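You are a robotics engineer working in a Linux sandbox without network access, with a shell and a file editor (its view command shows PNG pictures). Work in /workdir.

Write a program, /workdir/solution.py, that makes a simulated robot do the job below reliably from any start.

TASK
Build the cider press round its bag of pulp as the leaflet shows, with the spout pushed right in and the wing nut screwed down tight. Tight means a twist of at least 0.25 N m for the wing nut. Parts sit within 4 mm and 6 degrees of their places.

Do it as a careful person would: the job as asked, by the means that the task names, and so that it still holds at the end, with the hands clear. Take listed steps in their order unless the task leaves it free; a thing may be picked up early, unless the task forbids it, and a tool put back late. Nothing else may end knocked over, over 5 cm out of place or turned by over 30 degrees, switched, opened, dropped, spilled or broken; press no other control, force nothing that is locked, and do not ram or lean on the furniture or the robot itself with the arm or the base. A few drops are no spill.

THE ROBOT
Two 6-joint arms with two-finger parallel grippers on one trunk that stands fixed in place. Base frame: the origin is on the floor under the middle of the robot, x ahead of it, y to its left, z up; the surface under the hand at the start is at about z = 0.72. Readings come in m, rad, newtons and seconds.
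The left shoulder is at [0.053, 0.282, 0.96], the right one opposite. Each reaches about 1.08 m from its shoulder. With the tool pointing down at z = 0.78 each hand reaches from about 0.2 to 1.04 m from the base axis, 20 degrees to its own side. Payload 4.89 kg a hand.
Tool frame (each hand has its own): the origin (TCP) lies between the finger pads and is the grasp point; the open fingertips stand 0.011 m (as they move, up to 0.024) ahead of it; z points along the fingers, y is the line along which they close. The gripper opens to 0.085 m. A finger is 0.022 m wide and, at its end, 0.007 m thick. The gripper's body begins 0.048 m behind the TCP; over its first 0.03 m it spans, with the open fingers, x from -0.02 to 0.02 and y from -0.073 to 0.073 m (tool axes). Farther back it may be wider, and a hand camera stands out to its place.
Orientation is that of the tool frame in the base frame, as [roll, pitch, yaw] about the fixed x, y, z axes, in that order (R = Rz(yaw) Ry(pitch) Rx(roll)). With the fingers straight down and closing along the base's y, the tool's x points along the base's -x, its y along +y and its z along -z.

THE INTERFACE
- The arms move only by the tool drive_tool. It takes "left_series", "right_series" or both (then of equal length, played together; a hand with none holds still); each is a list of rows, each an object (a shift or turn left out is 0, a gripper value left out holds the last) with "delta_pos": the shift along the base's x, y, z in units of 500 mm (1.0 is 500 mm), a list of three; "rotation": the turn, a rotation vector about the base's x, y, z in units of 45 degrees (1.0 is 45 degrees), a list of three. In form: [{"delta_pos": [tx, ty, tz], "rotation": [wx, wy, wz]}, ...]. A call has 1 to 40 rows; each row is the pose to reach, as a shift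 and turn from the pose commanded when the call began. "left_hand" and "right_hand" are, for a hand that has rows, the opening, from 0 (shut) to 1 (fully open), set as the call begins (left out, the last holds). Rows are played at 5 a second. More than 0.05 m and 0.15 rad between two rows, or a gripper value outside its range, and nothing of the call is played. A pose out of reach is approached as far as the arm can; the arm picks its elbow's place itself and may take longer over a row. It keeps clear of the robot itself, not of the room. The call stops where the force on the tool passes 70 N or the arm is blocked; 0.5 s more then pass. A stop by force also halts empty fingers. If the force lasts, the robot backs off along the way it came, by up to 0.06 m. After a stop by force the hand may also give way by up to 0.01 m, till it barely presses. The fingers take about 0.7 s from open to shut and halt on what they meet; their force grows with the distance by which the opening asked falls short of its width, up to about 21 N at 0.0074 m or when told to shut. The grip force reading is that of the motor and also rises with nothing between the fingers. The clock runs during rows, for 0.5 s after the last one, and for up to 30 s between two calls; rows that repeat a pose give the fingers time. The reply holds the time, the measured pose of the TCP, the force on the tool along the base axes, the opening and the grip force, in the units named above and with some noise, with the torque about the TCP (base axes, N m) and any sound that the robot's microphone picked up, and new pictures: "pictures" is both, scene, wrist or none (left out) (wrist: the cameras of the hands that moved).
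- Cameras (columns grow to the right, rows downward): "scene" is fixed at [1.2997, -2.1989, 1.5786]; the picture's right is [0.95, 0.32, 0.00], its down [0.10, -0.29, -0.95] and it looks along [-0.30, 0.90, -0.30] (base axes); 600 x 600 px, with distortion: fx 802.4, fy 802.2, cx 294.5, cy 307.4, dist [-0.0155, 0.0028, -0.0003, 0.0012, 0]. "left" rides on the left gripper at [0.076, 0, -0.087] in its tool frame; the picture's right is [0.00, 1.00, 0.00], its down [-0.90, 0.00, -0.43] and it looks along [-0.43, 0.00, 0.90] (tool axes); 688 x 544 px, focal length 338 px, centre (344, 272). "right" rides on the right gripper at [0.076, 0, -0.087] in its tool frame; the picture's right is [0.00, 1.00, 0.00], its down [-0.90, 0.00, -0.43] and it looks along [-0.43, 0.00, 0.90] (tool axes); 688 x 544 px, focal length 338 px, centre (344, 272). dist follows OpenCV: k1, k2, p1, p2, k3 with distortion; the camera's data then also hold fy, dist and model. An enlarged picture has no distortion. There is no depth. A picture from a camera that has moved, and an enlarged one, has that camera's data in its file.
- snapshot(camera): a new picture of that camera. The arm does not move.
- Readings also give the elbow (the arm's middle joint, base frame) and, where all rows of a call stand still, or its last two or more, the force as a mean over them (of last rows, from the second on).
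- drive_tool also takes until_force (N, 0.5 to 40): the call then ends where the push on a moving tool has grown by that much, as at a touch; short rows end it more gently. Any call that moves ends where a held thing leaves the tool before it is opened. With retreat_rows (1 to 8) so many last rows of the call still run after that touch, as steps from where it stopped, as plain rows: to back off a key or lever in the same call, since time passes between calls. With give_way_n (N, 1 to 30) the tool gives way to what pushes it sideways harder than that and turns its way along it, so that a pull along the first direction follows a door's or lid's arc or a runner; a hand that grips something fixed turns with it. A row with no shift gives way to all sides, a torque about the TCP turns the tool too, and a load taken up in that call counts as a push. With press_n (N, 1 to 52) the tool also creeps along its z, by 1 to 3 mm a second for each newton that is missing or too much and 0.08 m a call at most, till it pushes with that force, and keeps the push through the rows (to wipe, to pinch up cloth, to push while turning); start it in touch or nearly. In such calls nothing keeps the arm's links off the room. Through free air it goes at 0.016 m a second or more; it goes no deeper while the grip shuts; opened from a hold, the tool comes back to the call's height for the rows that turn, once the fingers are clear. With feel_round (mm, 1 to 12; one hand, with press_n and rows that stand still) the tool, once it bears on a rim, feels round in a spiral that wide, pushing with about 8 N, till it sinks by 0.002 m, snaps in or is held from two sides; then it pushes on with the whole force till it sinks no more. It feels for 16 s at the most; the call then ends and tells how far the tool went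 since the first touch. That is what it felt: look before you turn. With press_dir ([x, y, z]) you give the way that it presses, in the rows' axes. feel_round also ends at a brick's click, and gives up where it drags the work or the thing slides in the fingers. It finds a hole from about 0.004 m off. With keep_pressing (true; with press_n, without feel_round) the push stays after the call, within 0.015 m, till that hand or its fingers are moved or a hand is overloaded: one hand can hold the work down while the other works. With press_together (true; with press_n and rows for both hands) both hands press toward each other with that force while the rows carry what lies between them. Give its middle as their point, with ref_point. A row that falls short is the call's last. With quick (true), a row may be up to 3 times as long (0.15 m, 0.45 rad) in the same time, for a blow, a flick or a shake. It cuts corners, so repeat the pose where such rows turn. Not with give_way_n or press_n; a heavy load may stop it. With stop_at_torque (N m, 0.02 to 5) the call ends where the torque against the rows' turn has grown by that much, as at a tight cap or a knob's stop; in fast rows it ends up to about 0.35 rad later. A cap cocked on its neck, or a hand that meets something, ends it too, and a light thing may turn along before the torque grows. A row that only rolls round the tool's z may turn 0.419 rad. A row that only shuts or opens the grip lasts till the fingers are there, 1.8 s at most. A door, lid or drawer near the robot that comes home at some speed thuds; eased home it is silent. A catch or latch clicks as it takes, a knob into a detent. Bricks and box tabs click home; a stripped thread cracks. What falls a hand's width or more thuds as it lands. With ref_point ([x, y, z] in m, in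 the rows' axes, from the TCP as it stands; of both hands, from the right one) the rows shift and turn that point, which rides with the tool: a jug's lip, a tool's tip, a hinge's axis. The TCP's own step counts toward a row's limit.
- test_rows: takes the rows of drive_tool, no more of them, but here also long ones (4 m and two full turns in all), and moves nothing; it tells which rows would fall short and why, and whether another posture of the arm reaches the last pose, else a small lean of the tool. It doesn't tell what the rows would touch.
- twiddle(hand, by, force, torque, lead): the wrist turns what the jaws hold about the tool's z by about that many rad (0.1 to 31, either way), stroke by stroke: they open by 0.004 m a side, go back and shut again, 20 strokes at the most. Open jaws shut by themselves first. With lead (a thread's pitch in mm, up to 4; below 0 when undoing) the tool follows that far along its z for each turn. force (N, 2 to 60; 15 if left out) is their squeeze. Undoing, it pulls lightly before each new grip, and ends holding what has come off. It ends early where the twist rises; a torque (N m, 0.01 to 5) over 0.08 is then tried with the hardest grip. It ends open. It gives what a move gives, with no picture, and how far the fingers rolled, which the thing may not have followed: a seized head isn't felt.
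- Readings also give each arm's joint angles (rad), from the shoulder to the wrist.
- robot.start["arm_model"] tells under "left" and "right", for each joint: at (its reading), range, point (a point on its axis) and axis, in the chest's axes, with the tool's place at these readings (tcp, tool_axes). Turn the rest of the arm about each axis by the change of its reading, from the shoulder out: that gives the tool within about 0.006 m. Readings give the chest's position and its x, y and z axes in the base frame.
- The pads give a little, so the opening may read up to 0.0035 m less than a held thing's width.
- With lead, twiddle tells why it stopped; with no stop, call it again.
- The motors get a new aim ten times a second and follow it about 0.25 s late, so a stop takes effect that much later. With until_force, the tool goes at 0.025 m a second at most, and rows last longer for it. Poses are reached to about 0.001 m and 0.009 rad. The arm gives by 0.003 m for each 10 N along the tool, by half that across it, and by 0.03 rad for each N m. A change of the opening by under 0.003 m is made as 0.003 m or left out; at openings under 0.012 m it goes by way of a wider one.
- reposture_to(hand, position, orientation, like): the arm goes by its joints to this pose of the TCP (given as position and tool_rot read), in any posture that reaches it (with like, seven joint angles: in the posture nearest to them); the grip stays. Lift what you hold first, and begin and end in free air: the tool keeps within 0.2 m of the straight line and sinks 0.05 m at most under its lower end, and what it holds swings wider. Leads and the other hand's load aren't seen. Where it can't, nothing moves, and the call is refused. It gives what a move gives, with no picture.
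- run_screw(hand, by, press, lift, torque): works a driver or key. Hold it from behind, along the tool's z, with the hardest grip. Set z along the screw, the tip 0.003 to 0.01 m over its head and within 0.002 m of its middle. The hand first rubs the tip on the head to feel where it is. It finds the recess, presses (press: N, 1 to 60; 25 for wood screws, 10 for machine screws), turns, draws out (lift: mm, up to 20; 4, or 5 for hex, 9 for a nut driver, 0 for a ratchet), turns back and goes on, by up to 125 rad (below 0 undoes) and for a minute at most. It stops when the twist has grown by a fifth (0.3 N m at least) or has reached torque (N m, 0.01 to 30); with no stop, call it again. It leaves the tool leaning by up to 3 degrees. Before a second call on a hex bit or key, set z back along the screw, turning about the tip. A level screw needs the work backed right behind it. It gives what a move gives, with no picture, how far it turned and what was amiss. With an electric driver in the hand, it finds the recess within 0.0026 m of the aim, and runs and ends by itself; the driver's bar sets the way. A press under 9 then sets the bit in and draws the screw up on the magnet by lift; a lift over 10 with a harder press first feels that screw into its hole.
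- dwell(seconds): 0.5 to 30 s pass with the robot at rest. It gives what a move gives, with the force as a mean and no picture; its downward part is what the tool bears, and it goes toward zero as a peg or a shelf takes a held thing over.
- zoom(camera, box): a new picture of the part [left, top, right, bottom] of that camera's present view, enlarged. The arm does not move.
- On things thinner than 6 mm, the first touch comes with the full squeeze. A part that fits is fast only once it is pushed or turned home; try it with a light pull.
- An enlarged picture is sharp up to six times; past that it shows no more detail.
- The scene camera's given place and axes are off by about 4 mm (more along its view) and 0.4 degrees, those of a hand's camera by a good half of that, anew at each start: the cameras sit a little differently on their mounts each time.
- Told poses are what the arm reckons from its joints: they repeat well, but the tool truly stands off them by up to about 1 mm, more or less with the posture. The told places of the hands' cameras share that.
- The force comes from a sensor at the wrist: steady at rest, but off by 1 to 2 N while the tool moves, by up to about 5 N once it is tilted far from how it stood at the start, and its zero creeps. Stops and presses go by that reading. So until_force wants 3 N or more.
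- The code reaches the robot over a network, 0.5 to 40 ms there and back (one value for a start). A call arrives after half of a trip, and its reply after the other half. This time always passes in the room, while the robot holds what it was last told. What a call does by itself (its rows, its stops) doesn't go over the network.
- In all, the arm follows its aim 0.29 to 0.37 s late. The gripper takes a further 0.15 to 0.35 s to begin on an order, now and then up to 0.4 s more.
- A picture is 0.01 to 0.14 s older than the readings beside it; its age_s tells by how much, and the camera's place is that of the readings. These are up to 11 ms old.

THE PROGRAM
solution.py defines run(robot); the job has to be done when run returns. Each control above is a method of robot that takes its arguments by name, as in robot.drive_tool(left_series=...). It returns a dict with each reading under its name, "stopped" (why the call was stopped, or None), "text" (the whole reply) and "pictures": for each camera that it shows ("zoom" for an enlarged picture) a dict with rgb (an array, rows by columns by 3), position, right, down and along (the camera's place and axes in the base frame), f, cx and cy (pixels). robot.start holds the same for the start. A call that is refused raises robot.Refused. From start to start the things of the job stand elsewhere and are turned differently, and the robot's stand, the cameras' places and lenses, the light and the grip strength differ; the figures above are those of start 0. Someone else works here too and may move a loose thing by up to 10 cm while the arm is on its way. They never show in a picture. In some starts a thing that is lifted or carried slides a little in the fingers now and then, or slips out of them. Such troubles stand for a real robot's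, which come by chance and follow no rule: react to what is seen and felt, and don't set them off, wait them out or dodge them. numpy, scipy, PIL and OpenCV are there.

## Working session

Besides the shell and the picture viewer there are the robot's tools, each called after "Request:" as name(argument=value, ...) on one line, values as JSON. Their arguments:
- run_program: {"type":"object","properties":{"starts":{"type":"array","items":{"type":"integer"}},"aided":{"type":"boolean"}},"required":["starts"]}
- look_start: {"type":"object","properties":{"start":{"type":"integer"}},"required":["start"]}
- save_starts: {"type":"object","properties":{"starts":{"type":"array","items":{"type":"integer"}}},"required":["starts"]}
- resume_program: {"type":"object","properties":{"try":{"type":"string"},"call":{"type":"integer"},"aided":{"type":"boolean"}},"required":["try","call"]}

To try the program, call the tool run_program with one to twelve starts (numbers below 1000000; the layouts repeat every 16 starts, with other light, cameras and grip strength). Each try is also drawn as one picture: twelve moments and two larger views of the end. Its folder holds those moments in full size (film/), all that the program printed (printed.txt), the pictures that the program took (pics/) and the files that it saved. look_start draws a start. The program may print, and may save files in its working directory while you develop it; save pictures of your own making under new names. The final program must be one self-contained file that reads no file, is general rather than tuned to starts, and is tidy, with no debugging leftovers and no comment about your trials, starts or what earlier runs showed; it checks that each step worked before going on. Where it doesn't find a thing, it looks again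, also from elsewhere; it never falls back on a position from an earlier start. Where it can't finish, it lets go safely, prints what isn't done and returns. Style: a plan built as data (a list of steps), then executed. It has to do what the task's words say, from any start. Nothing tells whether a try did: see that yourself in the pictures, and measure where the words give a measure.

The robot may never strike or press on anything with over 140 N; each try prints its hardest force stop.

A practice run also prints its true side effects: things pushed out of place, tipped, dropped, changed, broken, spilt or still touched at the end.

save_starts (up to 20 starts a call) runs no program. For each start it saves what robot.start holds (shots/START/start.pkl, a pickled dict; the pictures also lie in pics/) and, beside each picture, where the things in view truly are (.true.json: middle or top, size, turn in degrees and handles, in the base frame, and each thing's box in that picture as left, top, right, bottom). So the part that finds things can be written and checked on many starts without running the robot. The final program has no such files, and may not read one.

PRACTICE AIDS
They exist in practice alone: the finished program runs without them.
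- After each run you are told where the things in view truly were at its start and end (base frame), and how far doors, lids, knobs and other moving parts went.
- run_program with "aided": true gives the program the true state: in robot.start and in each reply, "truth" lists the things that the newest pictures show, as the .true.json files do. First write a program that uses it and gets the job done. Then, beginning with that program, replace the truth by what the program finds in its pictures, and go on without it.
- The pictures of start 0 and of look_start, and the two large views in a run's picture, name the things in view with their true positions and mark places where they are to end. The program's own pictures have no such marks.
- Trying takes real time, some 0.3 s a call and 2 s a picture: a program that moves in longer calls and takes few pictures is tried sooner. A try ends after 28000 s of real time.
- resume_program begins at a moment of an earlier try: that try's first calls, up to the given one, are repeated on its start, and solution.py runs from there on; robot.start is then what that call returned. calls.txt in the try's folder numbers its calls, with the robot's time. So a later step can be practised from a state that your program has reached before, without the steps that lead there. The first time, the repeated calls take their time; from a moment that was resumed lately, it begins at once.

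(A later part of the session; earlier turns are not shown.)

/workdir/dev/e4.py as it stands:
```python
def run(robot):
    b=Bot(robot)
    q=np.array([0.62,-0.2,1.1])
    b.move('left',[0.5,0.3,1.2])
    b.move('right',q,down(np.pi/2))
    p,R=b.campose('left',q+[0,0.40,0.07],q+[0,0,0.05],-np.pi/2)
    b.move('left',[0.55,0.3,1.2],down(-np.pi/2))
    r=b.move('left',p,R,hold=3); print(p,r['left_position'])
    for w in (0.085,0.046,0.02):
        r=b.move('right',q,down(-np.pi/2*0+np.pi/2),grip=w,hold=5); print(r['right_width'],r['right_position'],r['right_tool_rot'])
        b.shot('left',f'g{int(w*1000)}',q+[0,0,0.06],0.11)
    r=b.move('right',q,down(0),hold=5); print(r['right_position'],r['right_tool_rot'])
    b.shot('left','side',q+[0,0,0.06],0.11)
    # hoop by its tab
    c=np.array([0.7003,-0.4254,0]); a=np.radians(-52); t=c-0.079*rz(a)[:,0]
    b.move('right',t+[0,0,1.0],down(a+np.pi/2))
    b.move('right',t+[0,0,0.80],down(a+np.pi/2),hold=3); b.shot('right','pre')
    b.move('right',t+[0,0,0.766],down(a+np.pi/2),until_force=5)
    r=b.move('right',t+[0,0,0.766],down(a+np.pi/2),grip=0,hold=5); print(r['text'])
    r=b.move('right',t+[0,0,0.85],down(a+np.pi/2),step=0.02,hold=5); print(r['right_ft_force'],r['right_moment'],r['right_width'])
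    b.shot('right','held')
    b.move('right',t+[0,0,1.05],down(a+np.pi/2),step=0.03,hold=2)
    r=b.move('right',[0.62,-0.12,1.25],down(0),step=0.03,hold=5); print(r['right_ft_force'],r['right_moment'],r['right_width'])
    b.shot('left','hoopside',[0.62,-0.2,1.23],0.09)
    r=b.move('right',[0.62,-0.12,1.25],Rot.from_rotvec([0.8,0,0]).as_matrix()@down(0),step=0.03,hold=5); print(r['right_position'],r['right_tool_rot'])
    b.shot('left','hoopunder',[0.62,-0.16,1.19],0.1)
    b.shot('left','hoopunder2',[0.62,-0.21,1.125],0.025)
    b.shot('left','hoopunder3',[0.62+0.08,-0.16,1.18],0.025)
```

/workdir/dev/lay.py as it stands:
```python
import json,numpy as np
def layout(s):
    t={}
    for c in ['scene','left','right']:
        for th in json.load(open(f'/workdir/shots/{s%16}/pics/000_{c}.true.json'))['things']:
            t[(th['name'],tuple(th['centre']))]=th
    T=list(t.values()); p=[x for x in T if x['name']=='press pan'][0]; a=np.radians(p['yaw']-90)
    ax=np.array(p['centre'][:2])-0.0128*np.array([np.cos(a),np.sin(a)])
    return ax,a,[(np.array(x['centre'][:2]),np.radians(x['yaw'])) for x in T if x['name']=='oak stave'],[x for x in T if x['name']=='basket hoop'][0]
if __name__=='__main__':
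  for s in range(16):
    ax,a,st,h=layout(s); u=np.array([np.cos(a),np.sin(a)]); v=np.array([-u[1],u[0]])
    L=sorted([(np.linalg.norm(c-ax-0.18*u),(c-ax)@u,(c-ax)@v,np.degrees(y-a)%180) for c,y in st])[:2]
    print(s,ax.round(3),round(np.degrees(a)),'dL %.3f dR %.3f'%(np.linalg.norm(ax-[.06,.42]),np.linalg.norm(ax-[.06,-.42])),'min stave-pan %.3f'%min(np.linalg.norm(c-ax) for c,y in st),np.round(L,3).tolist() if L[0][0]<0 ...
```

```bash
mkdir -p /workdir/src; cd /workdir/src; cat > 10_geometry.py <<'EOF'
"""Build the cider press round its bag of pulp, in the order of the leaflet.

Parts are found by fitting their outlines to pictures from the hand cameras. Each part is measured
again in the fingers, set in place under a force guard and checked before the next step begins.
Poses are 4 x 4 matrices and lengths are in metres. A part's frame has its origin under its middle.
"""
from collections import namedtuple
from itertools import product

import cv2
import numpy as np
from numpy.linalg import inv, norm
from scipy.optimize import least_squares, linear_sum_assignment
from scipy.spatial.transform import Rotation


class Setback(Exception):
    """A step went wrong in a way that another attempt may put right."""


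# ---------------------------------------------------------------------------------------------
# Poses
# ---------------------------------------------------------------------------------------------

def pose_of(rotation, position):
    pose = np.eye(4)
    pose[:3, :3], pose[:3, 3] = rotation, position
    return pose


def shift(x=0.0, y=0.0, z=0.0):
    return pose_of(np.eye(3), (x, y, z))


def turn(x=0.0, y=0.0, z=0.0):
    return twist([0, 0, 0, x, y, z])


def twist(step):
    """The pose, or poses, of a shift and a rotation vector given as six numbers."""
    step = np.asarray(step, float)
    poses = np.zeros(step.shape[:-1] + (4, 4))
    poses[..., :3, :3] = Rotation.from_rotvec(step[..., 3:]).as_matrix()
    poses[..., :3, 3], poses[..., 3, 3] = step[..., :3], 1
    return poses


def difference(target, origin):
    """The shift and the rotation vector, along the base axes, that lead from origin to target."""
    rotation = Rotation.from_matrix(target[:3, :3] @ origin[:3, :3].T)
    return np.concatenate([target[:3, 3] - origin[:3, 3], rotation.as_rotvec()])


def displaced(origin, step):
    return pose_of(twist(step)[:3, :3] @ origin[:3, :3], origin[:3, 3] + step[:3])


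def apply(pose, points):
    return points @ np.swapaxes(pose[..., :3, :3], -1, -2) + pose[..., None, :3, 3]


def heading(pose):
    return np.arctan2(pose[1, 0], pose[0, 0])


def lean(pose):
    return np.arccos(np.clip(pose[2, 2], -1, 1))


def wrapped(angle):
    return (angle + np.pi) % (2 * np.pi) - np.pi


def grid(*axes):
    """All combinations of the given values, one to a row."""
    return np.stack(np.meshgrid(*axes, indexing='ij'), -1).reshape(-1, len(axes))


def span(half, step):
    count = int(round(half / step))
    return np.arange(-count, count + 1) * step


DOWN = np.diag([-1.0, 1.0, -1.0, 1.0])


EOF
cat > 20_shapes.py <<'EOF'
# ---------------------------------------------------------------------------------------------
# The parts
# ---------------------------------------------------------------------------------------------

NOMINAL_TABLE = 0.72
RIM_RADIUS, RIM_HEIGHT = 0.115, 0.070
SPINDLE_HEIGHT, BAG_HEIGHT = 0.241, 0.149
POCKET_COUNT, POCKET_RADIUS, POCKET_FLOOR = 14, 0.075, 0.052
SOCKET_MOUTH, SOCKET_DEPTH = 0.141, 0.028
STAVE_THICKNESS, STAVE_WIDTH, STAVE_LENGTH = 0.010, 0.027, 0.128
SPOUT_LENGTH, SPOUT_WIDTH, SPOUT_HEIGHT = 0.066, 0.024, 0.0143
SPOUT_FLOOR = 0.0585 - SPOUT_HEIGHT / 2
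HOOP_HEIGHT, TAB_RADIUS, TAB_TOP = 0.019, 0.079, 0.043
RACK_HEIGHT, RACK_FLOOR = 0.0275, 0.006
RACK_SLOTS = ([(0.028, y) for y in (-0.087, -0.029, 0.029, 0.087)]
              + [(-0.028, y) for y in (-0.058, 0.0, 0.058)])

# Hue from, hue to (degrees), least and most saturation, with the table taken as grey.
GREEN = (100, 200, 0.10, 1.0)
RED = (-25, 12, 0.35, 1.0)
COPPER = (0, 48, 0.25, 1.0)
BROWN = (0, 38, 0.18, 1.0)
WOOD = (15, 58, 0.12, 1.0)
BRASS = (36, 85, 0.08, 1.0)
STEEL = (-60, 300, 0.0, 0.22)

# An outline has a row for each point on an edge: its place, the direction onto the face that the
# edge bounds, the edge's own direction, and 1 where that face is the brighter side (0: either).
Shape = namedtuple('Shape', 'outline faces colour')


def circle(radius, height, count, hole=False, start=0.0, end=2 * np.pi):
    angles = np.linspace(start, end, count, endpoint=False)
    out = np.c_[np.cos(angles), np.sin(angles), np.zeros(count)]
    return np.c_[out * radius + (0, 0, height), out if hole else -out, np.cross(out, (0, 0, 1)),
                 np.full(count, float(hole))]


def line(start, end, count, bright=0, facing=(0, 0, 1)):
    """An edge with its face on the left, as seen from the side that the face looks to."""
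    start, end = np.array(start, float), np.array(end, float)
    along = (end - start) / norm(end - start)
    points = start + np.linspace(0.12, 0.88, count)[:, None] * (end - start)
    return np.c_[points, np.tile([*np.cross(facing, along), *along, bright], (count, 1))]


def rectangle(size_x, size_y, height, counts, hole=False, bright=0):
    corners = [(x * size_x / 2, y * size_y / 2, height) for x, y in ((-1, -1), (1, -1), (1, 1), (-1, 1))]
    sides = [(corners[k], corners[(k + 1) % 4]) for k in range(4)]
    return np.vstack([line(*(side[::-1] if hole else side), counts[k % 2], bright or hole)
                      for k, side in enumerate(sides)])


def placed(pose, outline):
    rotation = pose[:3, :3].T
    return np.c_[apply(pose, outline[:, :3]), outline[:, 3:6] @ rotation, outline[:, 6:9] @ rotation,
                 outline[:, 9]]


def with_opposite(outline):
    return np.vstack([outline, placed(turn(z=np.pi), outline)])


def with_mirrored(outline):
    return np.vstack([outline, outline * (1, -1, 1, 1, -1, 1, 1, -1, 1, 1)])


def dots(radius, height, count=8):
    return circle(radius, height, count)[:, :3]


def pocket(number):
    """Where a stave stands in the pan; pockets count anticlockwise from the socket."""
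    return turn(z=(number + 0.5) * 2 * np.pi / POCKET_COUNT) @ shift(POCKET_RADIUS, 0, POCKET_FLOOR)


def ring_shape(radius, hole, height, colour):
    return Shape(np.vstack([circle(radius, height, 48), circle(hole, height, 32, hole=True)]),
                 dots((radius + hole) / 2, height), colour)


RIM = Shape(np.vstack([circle(0.1149, RIM_HEIGHT, 60, start=0.2, end=6.1), circle(0.1107, RIM_HEIGHT, 60, True)]),
            dots(0.105, RIM_HEIGHT - 0.008, 12), GREEN)
SOCKET = np.vstack([with_mirrored(line((0.116, -0.0175, RIM_HEIGHT), (0.14, -0.0175, RIM_HEIGHT), 10)),
                    line((0.14, -0.0175, RIM_HEIGHT), (0.14, 0.0175, RIM_HEIGHT), 10)])
POCKETS = np.vstack([placed(pocket(k), rectangle(0.013, 0.030, RIM_HEIGHT - POCKET_FLOOR, (3, 4), hole=True))
                     for k in range(POCKET_COUNT)])
PAN = Shape(np.vstack([RIM.outline, SOCKET, POCKETS]), grid([0.122, 0.134], [-0.011, 0.011], [RIM_HEIGHT]), GREEN)
SPINDLE_TIP = Shape(circle(0.006, SPINDLE_HEIGHT, 40), dots(0.003, SPINDLE_HEIGHT), STEEL)

STAVE_TOP = Shape(np.vstack([rectangle(0.007, 0.024, STAVE_LENGTH, (4, 10)),
                             rectangle(STAVE_THICKNESS, STAVE_WIDTH, STAVE_LENGTH - 0.0015, (4, 10))]),
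                  grid([0.0], [-0.008, 0.0, 0.008], [STAVE_LENGTH]), WOOD)
RACK = Shape(rectangle(0.096, 0.2293, RACK_HEIGHT, (14, 26)),
             grid([-0.041, 0.0, 0.041], [-0.107, -0.04, 0.04, 0.107], [RACK_HEIGHT]), WOOD)

SPOUT = Shape(np.vstack([
    with_mirrored(line((-0.017, -0.012, SPOUT_HEIGHT), (0.031, -0.012, SPOUT_HEIGHT), 16)),
    with_mirrored(line((0.031, -0.0095, SPOUT_HEIGHT), (-0.017, -0.0095, SPOUT_HEIGHT), 12)),
    with_mirrored(line((-0.017, -0.0095, SPOUT_HEIGHT), (-0.017, -0.012, SPOUT_HEIGHT), 3, bright=1)),
    with_mirrored(line((-0.033, -0.012, 0.0035), (-0.017, -0.012, SPOUT_HEIGHT), 5)),
    line((-0.033, 0.0095, 0.0025), (-0.033, -0.0095, 0.0025), 8),
    line((0.033, -0.0085, 0.0025), (0.033, 0.0085, 0.0025), 8)]),
    grid([-0.028, -0.01, 0.01, 0.028], [-0.006, 0.006], [0.007]), COPPER)

BAND = Shape(np.vstack([circle(0.0857, HOOP_HEIGHT, 80), circle(0.0720, HOOP_HEIGHT, 80, hole=True)]),
             dots(0.079, HOOP_HEIGHT, 12), STEEL)
TABS = Shape(with_opposite(placed(shift(TAB_RADIUS), np.vstack([
    rectangle(0.004, 0.026, TAB_TOP - 0.001, (2, 8)), rectangle(0.004, 0.026, HOOP_HEIGHT, (2, 8))]))),
    grid([-TAB_RADIUS, TAB_RADIUS], [0.0], [TAB_TOP]), STEEL)

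PLATE_HEIGHT, BLOCK_HEIGHT, WASHER_HEIGHT, NUT_HEIGHT = 0.032, 0.026, 0.014, 0.024
PLATE = Shape(np.vstack([circle(0.0667, 0.012, 72), ring_shape(0.0231, 0.0087, PLATE_HEIGHT, WOOD).outline]),
              dots(0.055, 0.012), WOOD)
BLOCK = ring_shape(0.027, 0.0102, BLOCK_HEIGHT, BROWN)
WASHER = ring_shape(0.021, 0.0099, WASHER_HEIGHT, BRASS)
HUB = ring_shape(0.018, 0.0083, NUT_HEIGHT, RED)
WINGS = Shape(with_opposite(with_mirrored(np.vstack([line((0.018, -0.0035, 0.025), (0.030, -0.0035, 0.0355), 5),
                                                     line((0.030, -0.0035, 0.0355), (0.043, -0.0035, 0.034), 5)]))),
              grid([-0.04, -0.032, -0.024, 0.024, 0.032, 0.04], [0.0], [0.03]), RED)
NUT = Shape(np.vstack([HUB.outline, WINGS.outline]), WINGS.faces, RED)


EOF
cat > 30_vision.py <<'EOF'
# ---------------------------------------------------------------------------------------------
# Pictures
# ---------------------------------------------------------------------------------------------

DIRECTIONS = 12
ON_TABLE = np.array([0.01, 0.01, 1e-5, 1e-5, 1e-5, 0.3])


def table_tint(rgb):
    """The colour cast of a camera, from a picture that is mostly table."""
    pixels = rgb[:300:4, ::4].reshape(-1, 3).astype(float)
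    pixels = pixels[(pixels.min(1) > 50) & (pixels.max(1) < 245)]
    tints = pixels / pixels.mean(1, keepdims=True)
    tint = np.median(tints[np.ptp(tints, axis=1) < 0.35], axis=0)
    for _ in range(5):
        offsets = norm(tints - tint, axis=1)
        tint = np.median(tints[offsets <= np.quantile(offsets, 0.4)], axis=0)
    return tint


class Picture:
    """A picture with its camera, in which outlines can be scored and fitted."""

    def __init__(self, data, tint, correction=np.eye(4)):
        axes = Rotation.from_matrix(np.array([data['right'], data['down'], data['along']]).T)
        self.told = pose_of(axes.as_matrix(), data['position'])
        self.camera = self.told @ correction
        self.focal, self.centre = data['f'], np.array([data['cx'], data['cy']]) - 0.5
        self.image = cv2.GaussianBlur((data['rgb'] / tint).astype(np.float32), (0, 0), 0.8)
        self.size = np.array(self.image.shape[1::-1])
        self.hsv = cv2.cvtColor(self.image, cv2.COLOR_RGB2HSV)
        self.masks, self.edge_maps = {}, {}

    def project(self, points, camera=None):
        camera = self.camera if camera is None else camera
        local = (points - camera[:3, 3]) @ camera[:3, :3]
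        return self.centre + self.focal * local[..., :2] / np.maximum(local[..., 2:], 1e-3)

    def shows(self, pixels, border=2):
        return ((pixels > border) & (pixels < self.size - 1 - border)).all(-1)

    def scale(self, pose):
        """Pixels to a metre at the place of that pose."""
        return self.focal / max((pose[:3, 3] - self.camera[:3, 3]) @ self.camera[:3, 2], 0.05)

    def lookup(self, layers, pixels, *layer):
        columns, rows = np.moveaxis(np.clip(pixels + 0.5, 0, self.size - 1).astype(np.int32), -1, 0)
        return layers[(*layer, rows, columns)] * self.shows(pixels)

    def has_colour(self, colour, points):
        if colour not in self.masks:
            hue, saturation, value = cv2.split(self.hsv)
            hue = (hue + 60) % 360 - 60
            self.masks[colour] = ((hue >= colour[0]) & (hue <= colour[1]) & (saturation >= colour[2])
                                  & (saturation <= colour[3]) & (value > (70 if colour == STEEL else 15)))
        return self.lookup(self.masks[colour], self.project(points))

    def edge_map(self, slack):
        """For each direction, how clearly an edge runs that way within slack pixels of each pixel."""
        if slack not in self.edge_maps:
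            soft = cv2.GaussianBlur(np.sqrt(self.image) * 20, (0, 0), max(0.5, min(slack / 3, 1.5)))
            gx, gy = (cv2.Sobel(soft, cv2.CV_32F, *order, scale=1 / 8) for order in ((1, 0), (0, 1)))
            xx, yy, xy = (gx * gx).mean(2), (gy * gy).mean(2), (gx * gy).mean(2)
            kernel = cv2.getStructuringElement(cv2.MORPH_ELLIPSE, (2 * slack + 1, 2 * slack + 1))
            layers = []
            for angle in np.arange(DIRECTIONS) * 2 * np.pi / DIRECTIONS:
                across = ((yy - xx) * np.cos(angle) - 2 * xy * np.sin(angle)) / (xx + yy + 9)
                layer = np.maximum(across, 0).astype(np.float32) ** 2
                layers.append(0.5 * cv2.dilate(layer, kernel) + 0.5 * cv2.blur(layer, kernel.shape) ** 0.5)
            self.edge_maps[slack] = np.array(layers)
        return self.edge_maps[slack]

    def scores(self, shape, poses, slack):
        """How well the shape's colour and edges match at each pose, give or take slack metres."""
        colour = self.has_colour(shape.colour, apply(poses, shape.faces)).mean(1)
        scores = np.zeros(len(poses))
        likely = np.flatnonzero(colour >= max(0.25, 0.6 * colour.max()))
        if len(likely):
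            edges = self.edge_map(int(np.clip(slack * self.scale(poses[likely[len(likely) // 2]]), 1, 8)))
            points, ahead = shape.outline[:, :3], shape.outline[:, :3] + 1e-3 * shape.outline[:, 6:9]
            for part in np.array_split(likely, 1 + len(likely) * len(points) // 400000):
                pixels = self.project(apply(poses[part], points))
                along = self.project(apply(poses[part], ahead)) - pixels
                layer = np.round(np.arctan2(along[..., 1], along[..., 0]) * DIRECTIONS / np.pi).astype(int)
                scores[part] = self.lookup(edges, pixels, layer % DIRECTIONS).mean(1) * (0.5 + 0.5 * colour[part])
        return scores

    def best(self, shape, poses, slack):
        return poses[self.scores(shape, poses, slack).argmax()]

    def edges(self, shape, pose, reach):
        """The outline's points that have an edge within reach metres, with its pixels and normals."""
        outline = placed(pose, shape.outline)
        points, inward = outline[:, :3], outline[:, 3:6]
        pixels = self.project(points)
        along = self.project(points + 1e-4 * outline[:, 6:9]) - pixels
        along /= norm(along, axis=1, keepdims=True) + 1e-12
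        normals = along[:, ::-1] * (1, -1)
        normals *= np.sign(((self.project(points + 1e-4 * inward) - pixels) * normals).sum(1))[:, None]
        scale = self.scale(shift(*points.mean(0)))
        half = max(1.5, reach * scale)
        steps = span(half + 1, 0.5)
        samples = (pixels[:, None, None] + steps[:, None, None] * normals[:, None, None]
                   + span(2, 1.0)[:, None] * along[:, None, None]).reshape(len(points), -1, 2)
        profile = cv2.remap(self.image, samples.astype(np.float32), None, cv2.INTER_LINEAR)
        profile = profile.reshape(len(points), len(steps), -1, 3).mean(2)
        change = profile[:, 2:] - profile[:, :-2]
        strength = np.where(outline[:, 9:] > 0, change.sum(2) / np.sqrt(3), norm(change, axis=2))
        before, here, after = strength[:, :-2], strength[:, 1:-1], strength[:, 2:]
        merit = np.sqrt(np.maximum(here, 0)) * (1 - 0.5 * (steps[2:-2] / half) ** 2)
        merit *= (here >= before) & (here > after) & (here > 4)
        pick = np.arange(len(points)), merit.argmax(1)
        bend = np.minimum(before[pick] - 2 * here[pick] + after[pick], -1e-6)
        offsets = steps[2:-2][pick[1]] + 0.5 * np.clip(0.5 * (before[pick] - after[pick]) / bend, -1, 1)
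        on_face = points + inward * (offsets / scale + max(0.001, 2 / scale))[:, None]
        good = (merit[pick] > 0) & self.shows(pixels, half + 2) & self.has_colour(shape.colour, on_face)
        return shape.outline[good, :3], (pixels + offsets[:, None] * normals)[good], normals[good]

    def misfit(self, edges, pose, camera=None):
        points, pixels, normals = edges
        return ((self.project(apply(pose, points), camera) - pixels) * normals).sum(1)

    def support(self, shape, pose, tolerance=0.0004):
        """The share of the outline that lies on edges of the picture."""
        errors = self.misfit(self.edges(shape, pose, 2 * tolerance), pose)
        return (abs(errors) < max(0.7, tolerance * self.scale(pose))).sum() / len(shape.outline)

    def fit(self, shape, guess, freedom=ON_TABLE, reaches=(0.003, 0.0015, 0.0008), frame=None):
        """The pose that lays the outline on the edges; freedom is its likely error along frame's axes."""
        frame = guess if frame is None else frame
        local, step = inv(frame) @ guess, np.zeros(6)
        for reach in reaches:
            edges = self.edges(shape, frame @ twist(step * freedom) @ local, reach)
            softness = max(0.5, reach * self.scale(guess) / 4)

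            def errors(trial):
                misfit = self.misfit(edges, frame @ twist(trial * freedom) @ local)
                return np.concatenate([softened(misfit, softness), trial])

            step = least_squares(errors, step, max_nfev=15).x
        return frame @ twist(step * freedom) @ local


def softened(errors, softness):
    """Errors whose squares grow only slowly past softness, so that stray edges count little."""
    return np.sign(errors) * softness * np.sqrt(np.log1p((errors / softness) ** 2))


def turned_copies(pose, step, half=np.pi):
    return pose @ twist(grid([0], [0], [0], [0], [0], span(half, step)))


def nearby(pose, half, step, half_turn=0.0, turn_step=1.0):
    return pose @ twist(grid(span(half, step), span(half, step), [0], [0], [0], span(half_turn, turn_step)))


def search(picture, shape, places, turn_step=None, count=3):
    """The best few poses of a shape that stands upright at any of the places."""
    poses = twist(np.c_[places, np.zeros_like(places)])
    if turn_step:
        poses = poses[picture.has_colour(shape.colour, places + (0, 0, shape.faces[:, 2].mean()))]
        poses = (poses[:, None] @ turned_copies(np.eye(4), turn_step)).reshape(-1, 4, 4)
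    if not len(poses):
        return []
    scores, found = picture.scores(shape, poses, 0.003), []
    while len(found) < count and scores.max() > 0.15:
        best = poses[scores.argmax()]
        scores[norm(poses[:, :2, 3] - best[:2, 3], axis=1) < 0.04] = 0
        best = picture.best(shape, nearby(best, 0.004, 0.001, turn_step or 0.0, (turn_step or 4.0) / 4), 0.001)
        found.append(picture.fit(shape, best, reaches=(0.002, 0.001)))
    return found


EOF
cd ../dev; cat > v1.py <<'EOF'
import pickle,sys,time,glob
exec(''.join(open(f'/workdir/src/{n}.py').read() for n in ['10_geometry','20_shapes','30_vision']))
from lay import layout
K={'pan':(RIM,None),'rack':(RACK,0.07),'hoop':(BAND,None),'plate':(PLATE,None),'block':(BLOCK,None),'washer':(WASHER,None),'nut':(HUB,None),'spout':(SPOUT,0.17)}
places=grid(np.arange(0.25,1.0,0.004),np.arange(-0.8,0.6,0.004),[0.72])
out={}
for s in range(32):
    d=pickle.load(open(f'/workdir/shots/{s}/start.pkl','rb'))
    for h in ('left','right'):
        dat=d['pictures'][h]; p=Picture(dat,table_tint(dat['rgb'])); pl=places[p.shows(p.project(places))]
        t=time.time()
        for k,(sh,ts) in K.items():
            for f in search(p,sh,pl,ts):
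                uv=p.project(apply(f,sh.faces)); 
                hsv=np.median(p.hsv[np.clip(uv[:,1].astype(int),0,543),np.clip(uv[:,0].astype(int),0,687)],0)
                out.setdefault(k,[]).append((s,h,f,p.support(sh,f),p.scores(sh,f[None],0.001)[0],hsv))
    print(s,round(time.time()-t,1),end='; ',flush=True)
pickle.dump(out,open('v1.pkl','wb'))
EOF
time python3 v1.py
cat > v1b.py <<'EOF'
import pickle,numpy as np
out=pickle.load(open('v1.pkl','rb'))
for k,L in out.items():
    print(k)
    for l in range(16):
        M=sorted([x for x in L if x[0]%16==l],key=lambda x:-x[3]); cl=[]
        for x in M:
            for c in cl:
                if np.linalg.norm(c[0][2][:2,3]-x[2][:2,3])<0.015: c.append(x); break
            else: cl.append([x])
        print(' ',l,' | '.join('%.2f %.2f n%d s%.2f-%.2f'%(*c[0][2][:2,3],len(c),c[-1][3],c[0][3]) for c in cl[:3 if k=='rack' else 2]),end=';' if l%2==0 else '\n')
EOF
python3 v1b.py
```

```text
0 4.2; 1 4.7; 2 5.8; 3 6.7; 4 4.6; 5 4.2; 6 4.4; 7 4.2; 8 6.2; 9 4.3; 10 4.2; 11 2.9; 12 3.9; 13 3.9; 14 6.7; 15 4.4; 16 5.9; 17 5.5; 18 2.6; 19 4.7; 20 5.7; 21 4.9; 22 8.2; 23 3.3; 24 3.5; 25 5.8; 26 3.4; 27 3.7; 28 5.1; 29 3.2; 30 2.0; 31 3.8; nut
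  0 0.69 -0.04 n4 s0.85-0.97;  1 0.80 0.06 n2 s0.70-0.96
  2 0.83 0.02 n3 s0.66-0.99 | 0.83 0.05 n1 s0.46-0.46;  3 0.78 0.02 n2 s0.85-0.96 | 0.75 0.03 n1 s0.16-0.16
  4 0.72 -0.01 n4 s0.65-0.96;  5 0.70 -0.05 n3 s0.66-0.93 | 0.69 -0.08 n1 s0.23-0.23
  6 0.78 -0.03 n3 s0.57-0.79 | 0.75 -0.05 n1 s0.28-0.28;  7 0.81 0.15 n4 s0.84-0.94 | 0.81 0.12 n2 s0.21-0.28
  8 0.71 0.15 n4 s0.76-0.94;  9 0.78 0.07 n2 s0.93-0.97 | 0.76 0.03 n1 s0.24-0.24
  10 0.67 0.13 n4 s0.70-0.88;  11 0.76 0.32 n4 s0.72-0.93 | 0.74 0.30 n2 s0.24-0.26
  12 0.84 0.13 n3 s0.82-0.95 | 0.81 0.15 n3 s0.20-0.31;  13 0.90 -0.17 n1 s0.33-0.33 | 0.87 -0.16 n1 s0.20-0.20
  14 0.83 0.17 n4 s0.71-0.96 | 0.82 0.14 n2 s0.17-0.19;  15 0.90 0.05 n3 s0.66-0.75 | 0.89 0.03 n1 s0.12-0.12
pan
  0 ;  1 0.57 -0.14 n3 s0.12-0.70 | 0.60 -0.12 n1 s0.07-0.07
  2 0.44 -0.08 n1 s0.08-0.08 | 1.00 0.03 n1 s0.05-0.05;  3 0.54 -0.15 n2 s0.51-0.83 | 0.58 -0.13 n1 s0.07-0.07
  4 0.49 -0.17 n2 s0.00-0.47 | 0.51 -0.14 n1 s0.07-0.07;  5 0.51 -0.19 n2 s0.03-0.72
  6 0.55 -0.14 n2 s0.56-0.85 | 0.57 -0.11 n1 s0.10-0.10;  7 0.58 -0.16 n2 s0.02-0.50 | 0.60 -0.12 n1 s0.10-0.10
  8 0.52 -0.13 n1 s0.87-0.87 | 0.55 -0.11 n1 s0.08-0.08;  9 0.50 -0.16 n1 s0.39-0.39
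  10 0.41 -0.08 n2 s0.52-0.60;  11 0.43 0.00 n1 s0.00-0.00
  12 0.68 -0.11 n1 s0.50-0.50 | 0.71 -0.09 n1 s0.11-0.11;  13 0.68 -0.19 n2 s0.71-0.72 | 0.71 -0.17 n2 s0.06-0.10
  14 0.47 -0.09 n1 s0.93-0.93;  15 0.68 -0.16 n4 s0.21-0.73 | 0.68 -0.20 n1 s0.12-0.12
block
  0 ;  1 
  2 ;  3 
  4 ;  5 0.67 -0.29 n1 s0.56-0.56 | 0.55 -0.21 n1 s0.29-0.29
  6 ;  7 0.60 -0.19 n1 s0.42-0.42 | 0.55 -0.17 n1 s0.33-0.33
  8 ;  9 0.90 0.39 n1 s0.10-0.10 | 0.67 0.28 n1 s0.10-0.10
  10 0.86 0.55 n1 s0.28-0.28 | 0.90 0.49 n1 s0.17-0.17;  11 
  12 ;  13 
  14 ;  15 
spout
  0 ;  1 
  2 ;  3 
  4 ;  5 
  6 ;  7 
  8 ;  9 
  10 0.88 0.58 n1 s0.48-0.48 | 0.93 0.53 n1 s0.45-0.45;  11 
  12 ;  13 
  14 ;  15 
rack
  0 ;  1 
  2 ;  3 
  4 ;  5 
  6 ;  7 
  8 ;  9 
  10 ;  11 
  12 ;  13 
  14 ;  15 0.72 -0.44 n1 s0.51-0.51 | 0.72 -0.38 n1 s0.45-0.45 | 0.77 -0.39 n1 s0.17-0.17<string>:278: RuntimeWarning: invalid value encountered in sqrt

real	5m24.388s
user	4m47.203s
sys	0m36.541s
```

```bash
cd /workdir/dev; sed -i 's/0.5 \* cv2.blur(layer, kernel.shape) \*\* 0.5/0.5 * np.sqrt(abs(cv2.blur(layer, kernel.shape)))/' ../src/30_vision.py
python3 - <<'EOF'
import re
s=open('v1.py').read()
s=s.replace("for s in range(32):","for s in range(int(sys.argv[1]),32,2):").replace("open('v1.pkl','wb')","open(f'v1_{sys.argv[1]}.pkl','wb')")
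open('v1.py','w').write(s)
s=open('v1b.py').read()
s=s.replace("out=pickle.load(open('v1.pkl','rb'))","a,b=[pickle.load(open(f'v1_{i}.pkl','rb')) for i in (0,1)]; out={k:a[k]+b[k] for k in a if k!='nut'}")
open('v1b.py','w').write(s)
EOF
export OMP_NUM_THREADS=1 OPENBLAS_NUM_THREADS=1; time (python3 v1.py 0 >/dev/null & python3 v1.py 1; wait); python3 v1b.py
```

```text
1 5.1; 3 5.9; 5 3.9; 7 3.8; 9 3.7; 11 3.0; 13 3.4; 15 3.6; 17 5.7; 19 5.7; 21 4.9; 23 3.7; 25 5.9; 27 3.9; 29 3.6; 31 4.6; pan
  0 0.48 -0.07 n4 s0.10-0.59 | 0.46 -0.11 n1 s0.05-0.05;  1 0.57 -0.14 n4 s0.12-0.70 | 0.55 -0.19 n1 s0.09-0.09
  2 0.44 -0.08 n3 s0.08-0.49 | 0.43 -0.11 n1 s0.11-0.11;  3 0.54 -0.15 n4 s0.28-0.83 | 0.54 -0.18 n1 s0.09-0.09
  4 0.49 -0.17 n4 s0.00-0.56 | 0.51 -0.14 n3 s0.04-0.07;  5 0.51 -0.19 n3 s0.03-0.72 | 0.98 0.01 n1 s0.05-0.05
  6 0.55 -0.14 n4 s0.03-0.85 | 0.55 -0.18 n2 s0.08-0.10;  7 0.58 -0.16 n4 s0.02-0.50 | 0.58 -0.12 n2 s0.05-0.12
  8 0.52 -0.13 n3 s0.00-0.87 | 0.51 -0.17 n1 s0.09-0.09;  9 0.49 -0.16 n3 s0.36-0.48 | 0.47 -0.19 n1 s0.06-0.06
  10 0.41 -0.08 n2 s0.52-0.60;  11 0.43 0.01 n2 s0.00-0.53
  12 0.68 -0.11 n4 s0.00-0.74 | 0.70 -0.15 n1 s0.12-0.12;  13 0.68 -0.19 n4 s0.57-0.73 | 0.71 -0.17 n3 s0.06-0.10
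  14 0.47 -0.09 n2 s0.17-0.93 | 0.95 0.44 n1 s0.03-0.03;  15 0.68 -0.16 n4 s0.21-0.73 | 0.68 -0.20 n1 s0.12-0.12
rack
  0 0.49 0.20 n2 s0.82-0.93 | 0.50 -0.35 n2 s0.80-0.82 | 0.50 -0.40 n1 s0.57-0.57;  1 0.50 0.17 n2 s0.74-0.75 | 0.52 0.13 n1 s0.65-0.65 | 0.48 0.20 n1 s0.61-0.61
  2 0.55 0.20 n2 s0.75-0.94 | 0.58 -0.43 n2 s0.74-0.86 | 0.55 0.24 n1 s0.65-0.65;  3 0.47 0.18 n1 s0.90-0.90 | 0.49 0.22 n1 s0.68-0.68 | 0.50 -0.42 n2 s0.54-0.62
  4 0.46 0.15 n2 s0.69-0.95 | 0.53 -0.50 n2 s0.49-0.68 | 0.47 0.19 n1 s0.62-0.62;  5 0.53 -0.49 n2 s0.61-0.94 | 0.53 -0.45 n1 s0.65-0.65 | 0.50 0.16 n1 s0.64-0.64
  6 0.47 0.12 n2 s0.76-0.96 | 0.52 -0.40 n2 s0.78-0.78 | 0.48 0.08 n3 s0.45-0.66;  7 0.49 -0.45 n2 s0.21-0.74 | 0.50 -0.49 n1 s0.54-0.54 | 0.99 0.17 n1 s0.53-0.53
  8 0.51 -0.41 n2 s0.42-0.71 | 0.49 0.16 n3 s0.54-0.64 | 0.65 0.58 n1 s0.53-0.53;  9 0.51 -0.46 n2 s0.68-0.75 | 0.46 0.18 n1 s0.69-0.69 | 0.45 0.22 n1 s0.47-0.47
  10 0.55 -0.33 n2 s0.41-0.64 | 0.89 0.29 n1 s0.47-0.47 | 0.47 0.27 n1 s0.46-0.46;  11 0.57 -0.34 n2 s0.69-0.74 | 0.55 -0.31 n2 s0.46-0.60 | 0.59 -0.38 n2 s0.49-0.54
  12 0.54 0.20 n2 s0.51-0.84 | 0.60 -0.45 n2 s0.56-0.76 | 0.60 -0.49 n2 s0.47-0.50;  13 0.56 0.12 n2 s0.65-0.71 | 0.60 -0.51 n2 s0.65-0.71 | 0.60 -0.47 n1 s0.57-0.57
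  14 0.55 0.21 n2 s0.80-0.97 | 0.55 -0.43 n2 s0.47-0.96 | 0.56 0.17 n2 s0.64-0.66;  15 0.57 0.14 n2 s0.80-0.81 | 0.57 0.18 n1 s0.68-0.68 | 0.72 -0.44 n2 s0.51-0.55
hoop
  0 0.70 -0.43 n2 s0.91-0.97 | 0.69 0.31 n2 s0.17-0.23;  1 0.69 -0.58 n2 s0.12-0.59 | 0.69 0.28 n2 s0.19-0.27
  2 0.76 -0.37 n2 s0.97-0.97 | 0.71 0.14 n2 s0.13-0.21;  3 0.71 -0.55 n2 s0.89-0.94 | 0.68 -0.52 n2 s0.20-0.23
  4 0.75 -0.59 n2 s0.69-0.87 | 0.66 0.32 n2 s0.21-0.23;  5 0.72 -0.54 n2 s0.65-0.97 | 0.72 0.27 n2 s0.09-0.31
  6 0.71 -0.53 n2 s0.85-0.96 | 0.75 0.27 n2 s0.16-0.26;  7 0.71 -0.63 n2 s0.42-0.70 | 0.62 -0.09 n2 s0.09-0.38
  8 0.72 -0.46 n2 s0.83-0.96 | 0.69 -0.45 n2 s0.17-0.19;  9 0.72 -0.61 n2 s0.93-0.97 | 0.69 0.26 n2 s0.12-0.30
  10 0.76 -0.43 n1 s0.64-0.64 | 0.69 0.26 n4 s0.03-0.26;  11 0.79 -0.33 n2 s0.62-0.63 | 0.69 0.49 n2 s0.16-0.21
  12 0.77 -0.51 n2 s0.74-0.75 | 0.75 0.34 n2 s0.15-0.40;  13 0.81 -0.55 n2 s0.76-0.96 | 0.76 -0.32 n1 s0.44-0.44
  14 0.74 -0.50 n2 s0.74-0.91 | 0.72 -0.47 n2 s0.10-0.19;  15 0.89 -0.60 n1 s0.60-0.60 | 0.76 0.21 n2 s0.20-0.31
plate
  0 0.71 0.31 n2 s0.95-0.96 | 0.52 -0.09 n1 s0.27-0.27;  1 0.70 0.28 n2 s0.69-0.94 | 0.58 -0.17 n1 s0.33-0.33
  2 0.71 0.15 n4 s0.59-0.93 | 0.54 0.25 n2 s0.20-0.30;  3 0.73 0.28 n3 s0.76-0.90 | 0.52 -0.16 n1 s0.34-0.34
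  4 0.67 0.32 n2 s0.96-0.98 | 0.52 -0.20 n1 s0.34-0.34;  5 0.72 0.27 n2 s0.80-0.83 | 0.55 -0.46 n1 s0.28-0.28
  6 0.76 0.29 n3 s0.78-0.86 | 0.48 0.16 n1 s0.28-0.28;  7 0.61 0.10 n3 s0.20-0.63 | 0.63 -0.19 n2 s0.17-0.30
  8 0.72 0.33 n3 s0.43-0.97 | 0.55 -0.14 n1 s0.36-0.36;  9 0.68 0.26 n2 s0.64-0.99 | 0.51 -0.20 n1 s0.26-0.26
  10 0.69 0.26 n3 s0.07-0.72 | 0.57 -0.31 n1 s0.25-0.25;  11 0.69 0.49 n2 s0.56-0.80 | 0.58 -0.31 n1 s0.27-0.27
  12 0.76 0.34 n2 s0.82-0.92 | 0.70 -0.14 n1 s0.41-0.41;  13 0.83 0.21 n2 s0.68-0.82 | 0.59 0.14 n1 s0.34-0.34
  14 0.76 0.37 n3 s0.52-0.82 | 0.58 0.19 n1 s0.29-0.29;  15 0.76 0.21 n3 s0.40-0.83 | 0.76 -0.28 n1 s0.34-0.34
block
  0 0.67 -0.15 n4 s0.61-0.72 | 0.46 -0.07 n1 s0.31-0.31;  1 0.64 -0.42 n2 s0.75-0.93 | 0.54 -0.17 n1 s0.40-0.40
  2 0.64 -0.12 n4 s0.59-0.81 | 0.59 0.29 n2 s0.12-0.25;  3 0.75 -0.09 n4 s0.59-0.70 | 0.53 -0.14 n1 s0.40-0.40
  4 0.72 -0.25 n4 s0.55-0.85 | 0.51 -0.19 n1 s0.51-0.51;  5 0.68 -0.29 n3 s0.56-0.74 | 0.55 -0.52 n1 s0.34-0.34
  6 0.63 -0.34 n2 s0.71-0.80 | 0.45 0.11 n1 s0.35-0.35;  7 0.78 -0.33 n2 s0.56-0.62 | 0.58 -0.18 n1 s0.47-0.47
  8 0.80 -0.30 n2 s0.56-0.64 | 0.51 -0.13 n1 s0.42-0.42;  9 0.79 -0.36 n2 s0.62-0.74 | 0.51 -0.19 n1 s0.46-0.46
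  10 0.67 -0.23 n2 s0.68-0.68 | 0.86 0.55 n1 s0.28-0.28;  11 0.78 -0.18 n2 s0.60-0.61 | 0.56 -0.25 n1 s0.30-0.30
  12 0.77 -0.32 n3 s0.57-0.75 | 0.55 0.30 n2 s0.17-0.35;  13 0.89 -0.27 n3 s0.53-0.65 | 0.67 -0.19 n3 s0.34-0.40
  14 0.80 -0.24 n3 s0.57-0.95 | 0.57 0.25 n2 s0.19-0.35;  15 0.95 -0.19 n3 s0.51-0.61 | 0.68 -0.15 n1 s0.42-0.42
washer
  0 0.74 -0.23 n4 s0.64-0.76 | 0.72 0.32 n2 s0.35-0.41;  1 0.74 -0.41 n2 s0.69-0.95 | 0.71 0.28 n2 s0.33-0.45
  2 0.48 -0.36 n2 s0.64-0.70 | 0.45 -0.11 n1 s0.46-0.46;  3 0.71 -0.23 n3 s0.75-0.94 | 0.74 0.28 n2 s0.28-0.46
  4 0.81 -0.17 n4 s0.60-0.94 | 0.68 0.33 n2 s0.29-0.38;  5 0.41 -0.36 n1 s1.00-1.00 | 0.55 -0.23 n1 s0.36-0.36
  6 0.77 0.31 n1 s0.40-0.40 | 0.76 0.29 n2 s0.34-0.39;  7 0.72 -0.46 n1 s0.84-0.84 | 0.64 -0.21 n2 s0.40-0.47
  8 0.79 -0.05 n4 s0.66-0.97 | 0.55 -0.16 n1 s0.40-0.40;  9 0.76 -0.17 n3 s0.85-0.93 | 0.51 -0.18 n1 s0.41-0.41
  10 0.70 -0.13 n3 s0.60-0.78 | 0.70 0.28 n2 s0.19-0.33;  11 0.76 -0.04 n3 s0.59-0.82 | 0.70 0.49 n2 s0.34-0.36
  12 0.41 -0.13 n2 s0.74-0.91 | 0.77 0.35 n2 s0.28-0.44;  13 0.76 -0.40 n3 s0.70-0.85 | 0.84 0.22 n2 s0.36-0.55
  14 0.79 -0.10 n4 s0.60-0.95 | 0.78 0.38 n2 s0.26-0.40;  15 0.62 -0.41 n1 s0.56-0.56 | 0.77 0.21 n2 s0.31-0.42
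spout
  0 0.72 0.04 n4 s0.47-0.61 | 0.97 0.18 n1 s0.50-0.50;  1 0.65 0.05 n4 s0.40-0.92 | 0.53 0.20 n1 s0.64-0.64
  2 0.54 -0.51 n1 s0.59-0.59 | 0.79 -0.08 n4 s0.47-0.56;  3 0.68 0.12 n3 s0.56-0.80 | 0.55 -0.17 n1 s0.60-0.60
  4 0.77 -0.10 n3 s0.56-0.88 | 0.50 -0.22 n1 s0.66-0.66;  5 0.62 0.03 n4 s0.47-0.77 | 0.94 0.37 n1 s0.51-0.51
  6 0.70 0.04 n4 s0.51-0.65 | 0.49 -0.44 n1 s0.49-0.49;  7 0.62 0.35 n2 s0.52-0.77 | 0.88 0.21 n1 s0.59-0.59
  8 0.75 0.01 n4 s0.56-0.90 | 0.96 0.08 n1 s0.50-0.50;  9 0.67 0.09 n4 s0.51-0.74 | 0.93 0.40 n1 s0.48-0.48
  10 0.69 -0.02 n3 s0.41-0.55 | 0.88 0.58 n1 s0.48-0.48;  11 0.70 0.11 n4 s0.55-0.85 | 0.47 0.25 n1 s0.52-0.52
  12 0.66 0.15 n4 s0.50-0.75 | 0.72 -0.15 n1 s0.60-0.60;  13 0.79 0.03 n2 s0.56-0.61 | 0.64 0.22 n1 s0.48-0.48
  14 0.74 0.18 n3 s0.50-0.61 | 0.62 0.17 n1 s0.45-0.45;  15 0.86 -0.12 n2 s0.31-0.52 | 0.63 0.09 n1 s0.51-0.51
real	2m48.129s
user	4m50.405s
sys	0m28.208s
```

```bash
cd /workdir/dev; cat > v2.py <<'EOF'
import pickle,sys,time,glob
exec(''.join(open(f'/workdir/src/{n}.py').read() for n in ['10_geometry','20_shapes','30_vision']))
np.set_printoptions(suppress=True,linewidth=200)
a,b=[pickle.load(open(f'v1_{i}.pkl','rb')) for i in (0,1)]; out={k:a[k]+b[k] for k in a}
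from lay import layout
pos={}
for k in out:
    for l in range(16):
        M=[x for x in out[k] if x[0]%16==l]; 
        best=max(M,key=lambda x:sum(y[3]**2 for y in M if norm(y[2][:2,3]-x[2][:2,3])<0.015)+x[3]*0.01); pos[k,l]=best[2]
pickle.dump(pos,open('pos.pkl','wb'))
F={'pan':dots(0.1128,0.07,40),'hoop':BAND.faces,'plate':dots(0.055,0.012,20),'block':BLOCK.faces,'washer':WASHER.faces,'nut':HUB.faces,'spout':SPOUT.faces,'rack':RACK.faces}
st={k:[] for k in list(F)+['table']}
for s in range(32):
    d=pickle.load(open(f'/workdir/shots/{s}/start.pkl','rb'))
    for h in ('left','right'):
        dat=d['pictures'][h]; t=table_tint(dat['rgb']); p=Picture(dat,t)
        for k in st:
            kk='block' if k=='table' else k
            m=[x for x in out[kk] if x[0]==s and x[1]==h and norm(x[2][:2,3]-pos[kk,s%16][:2,3])<0.015]
            if not m: continue
            uv=p.project(apply(m[0][2],F[k] if k!='table' else dots(0.055,0,30))); uv=uv[p.shows(uv)&(uv[:,1]<325)]
            if len(uv)<4: continue
            v=p.hsv[np.round(uv[:,1]).astype(int),np.round(uv[:,0]).astype(int)].copy(); v[:,0]=(v[:,0]+60)%360-60
            st[k].append(np.median(v,0))
        if s<6: print(t.round(2),end=' ')
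print()
for k,v in st.items(): print(k,len(v),np.quantile(v,[0,0.1,0.5,0.9,1],axis=0).T.round(2).tolist())
EOF
python3 v2.py
```

```text
[1.06 1.02 0.92] [1.07 1.01 0.92] [1.1  1.02 0.88] [1.06 1.02 0.92] [1.04 1.   0.96] [1.08 0.99 0.92] [1.07 1.03 0.9 ] [1.05 1.05 0.91] [0.99 1.   1.  ] [1.02 1.   0.98] [1.05 1.02 0.92] [1.05 1.01 0.94] 
pan 54 [[145.96, 160.04, 164.49, 168.23, 170.01], [0.16, 0.2, 0.25, 0.29, 0.32], [86.83, 93.09, 121.69, 156.03, 191.73]]
hoop 28 [[203.23, 212.12, 217.06, 221.06, 227.11], [0.05, 0.06, 0.14, 0.19, 0.2], [183.96, 218.77, 248.35, 267.9, 283.91]]
plate 40 [[37.06, 39.46, 42.17, 47.61, 56.99], [0.12, 0.2, 0.31, 0.38, 0.43], [157.82, 181.38, 207.73, 239.64, 249.52]]
block 33 [[22.36, 23.53, 24.81, 28.19, 28.91], [0.31, 0.34, 0.38, 0.42, 0.45], [127.8, 132.52, 163.06, 194.15, 217.0]]
washer 32 [[43.91, 47.03, 56.13, 66.72, 80.54], [0.16, 0.25, 0.42, 0.55, 0.6], [198.25, 204.38, 230.35, 253.46, 256.79]]
nut 35 [[-4.58, -3.36, -0.58, 0.89, 1.49], [0.44, 0.47, 0.59, 0.69, 0.73], [137.8, 152.52, 183.69, 220.87, 235.57]]
spout 52 [[16.17, 18.18, 23.06, 35.86, 40.06], [0.31, 0.43, 0.59, 0.75, 0.87], [80.55, 106.55, 177.82, 235.31, 251.49]]
rack 32 [[32.04, 32.96, 36.73, 39.58, 48.28], [0.18, 0.24, 0.3, 0.38, 0.46], [109.26, 173.51, 204.56, 233.77, 254.82]]
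table 39 [[32.1, 49.67, 202.55, 219.65, 223.88], [0.01, 0.01, 0.02, 0.05, 0.1], [131.43, 142.38, 169.29, 198.09, 227.81]]
```

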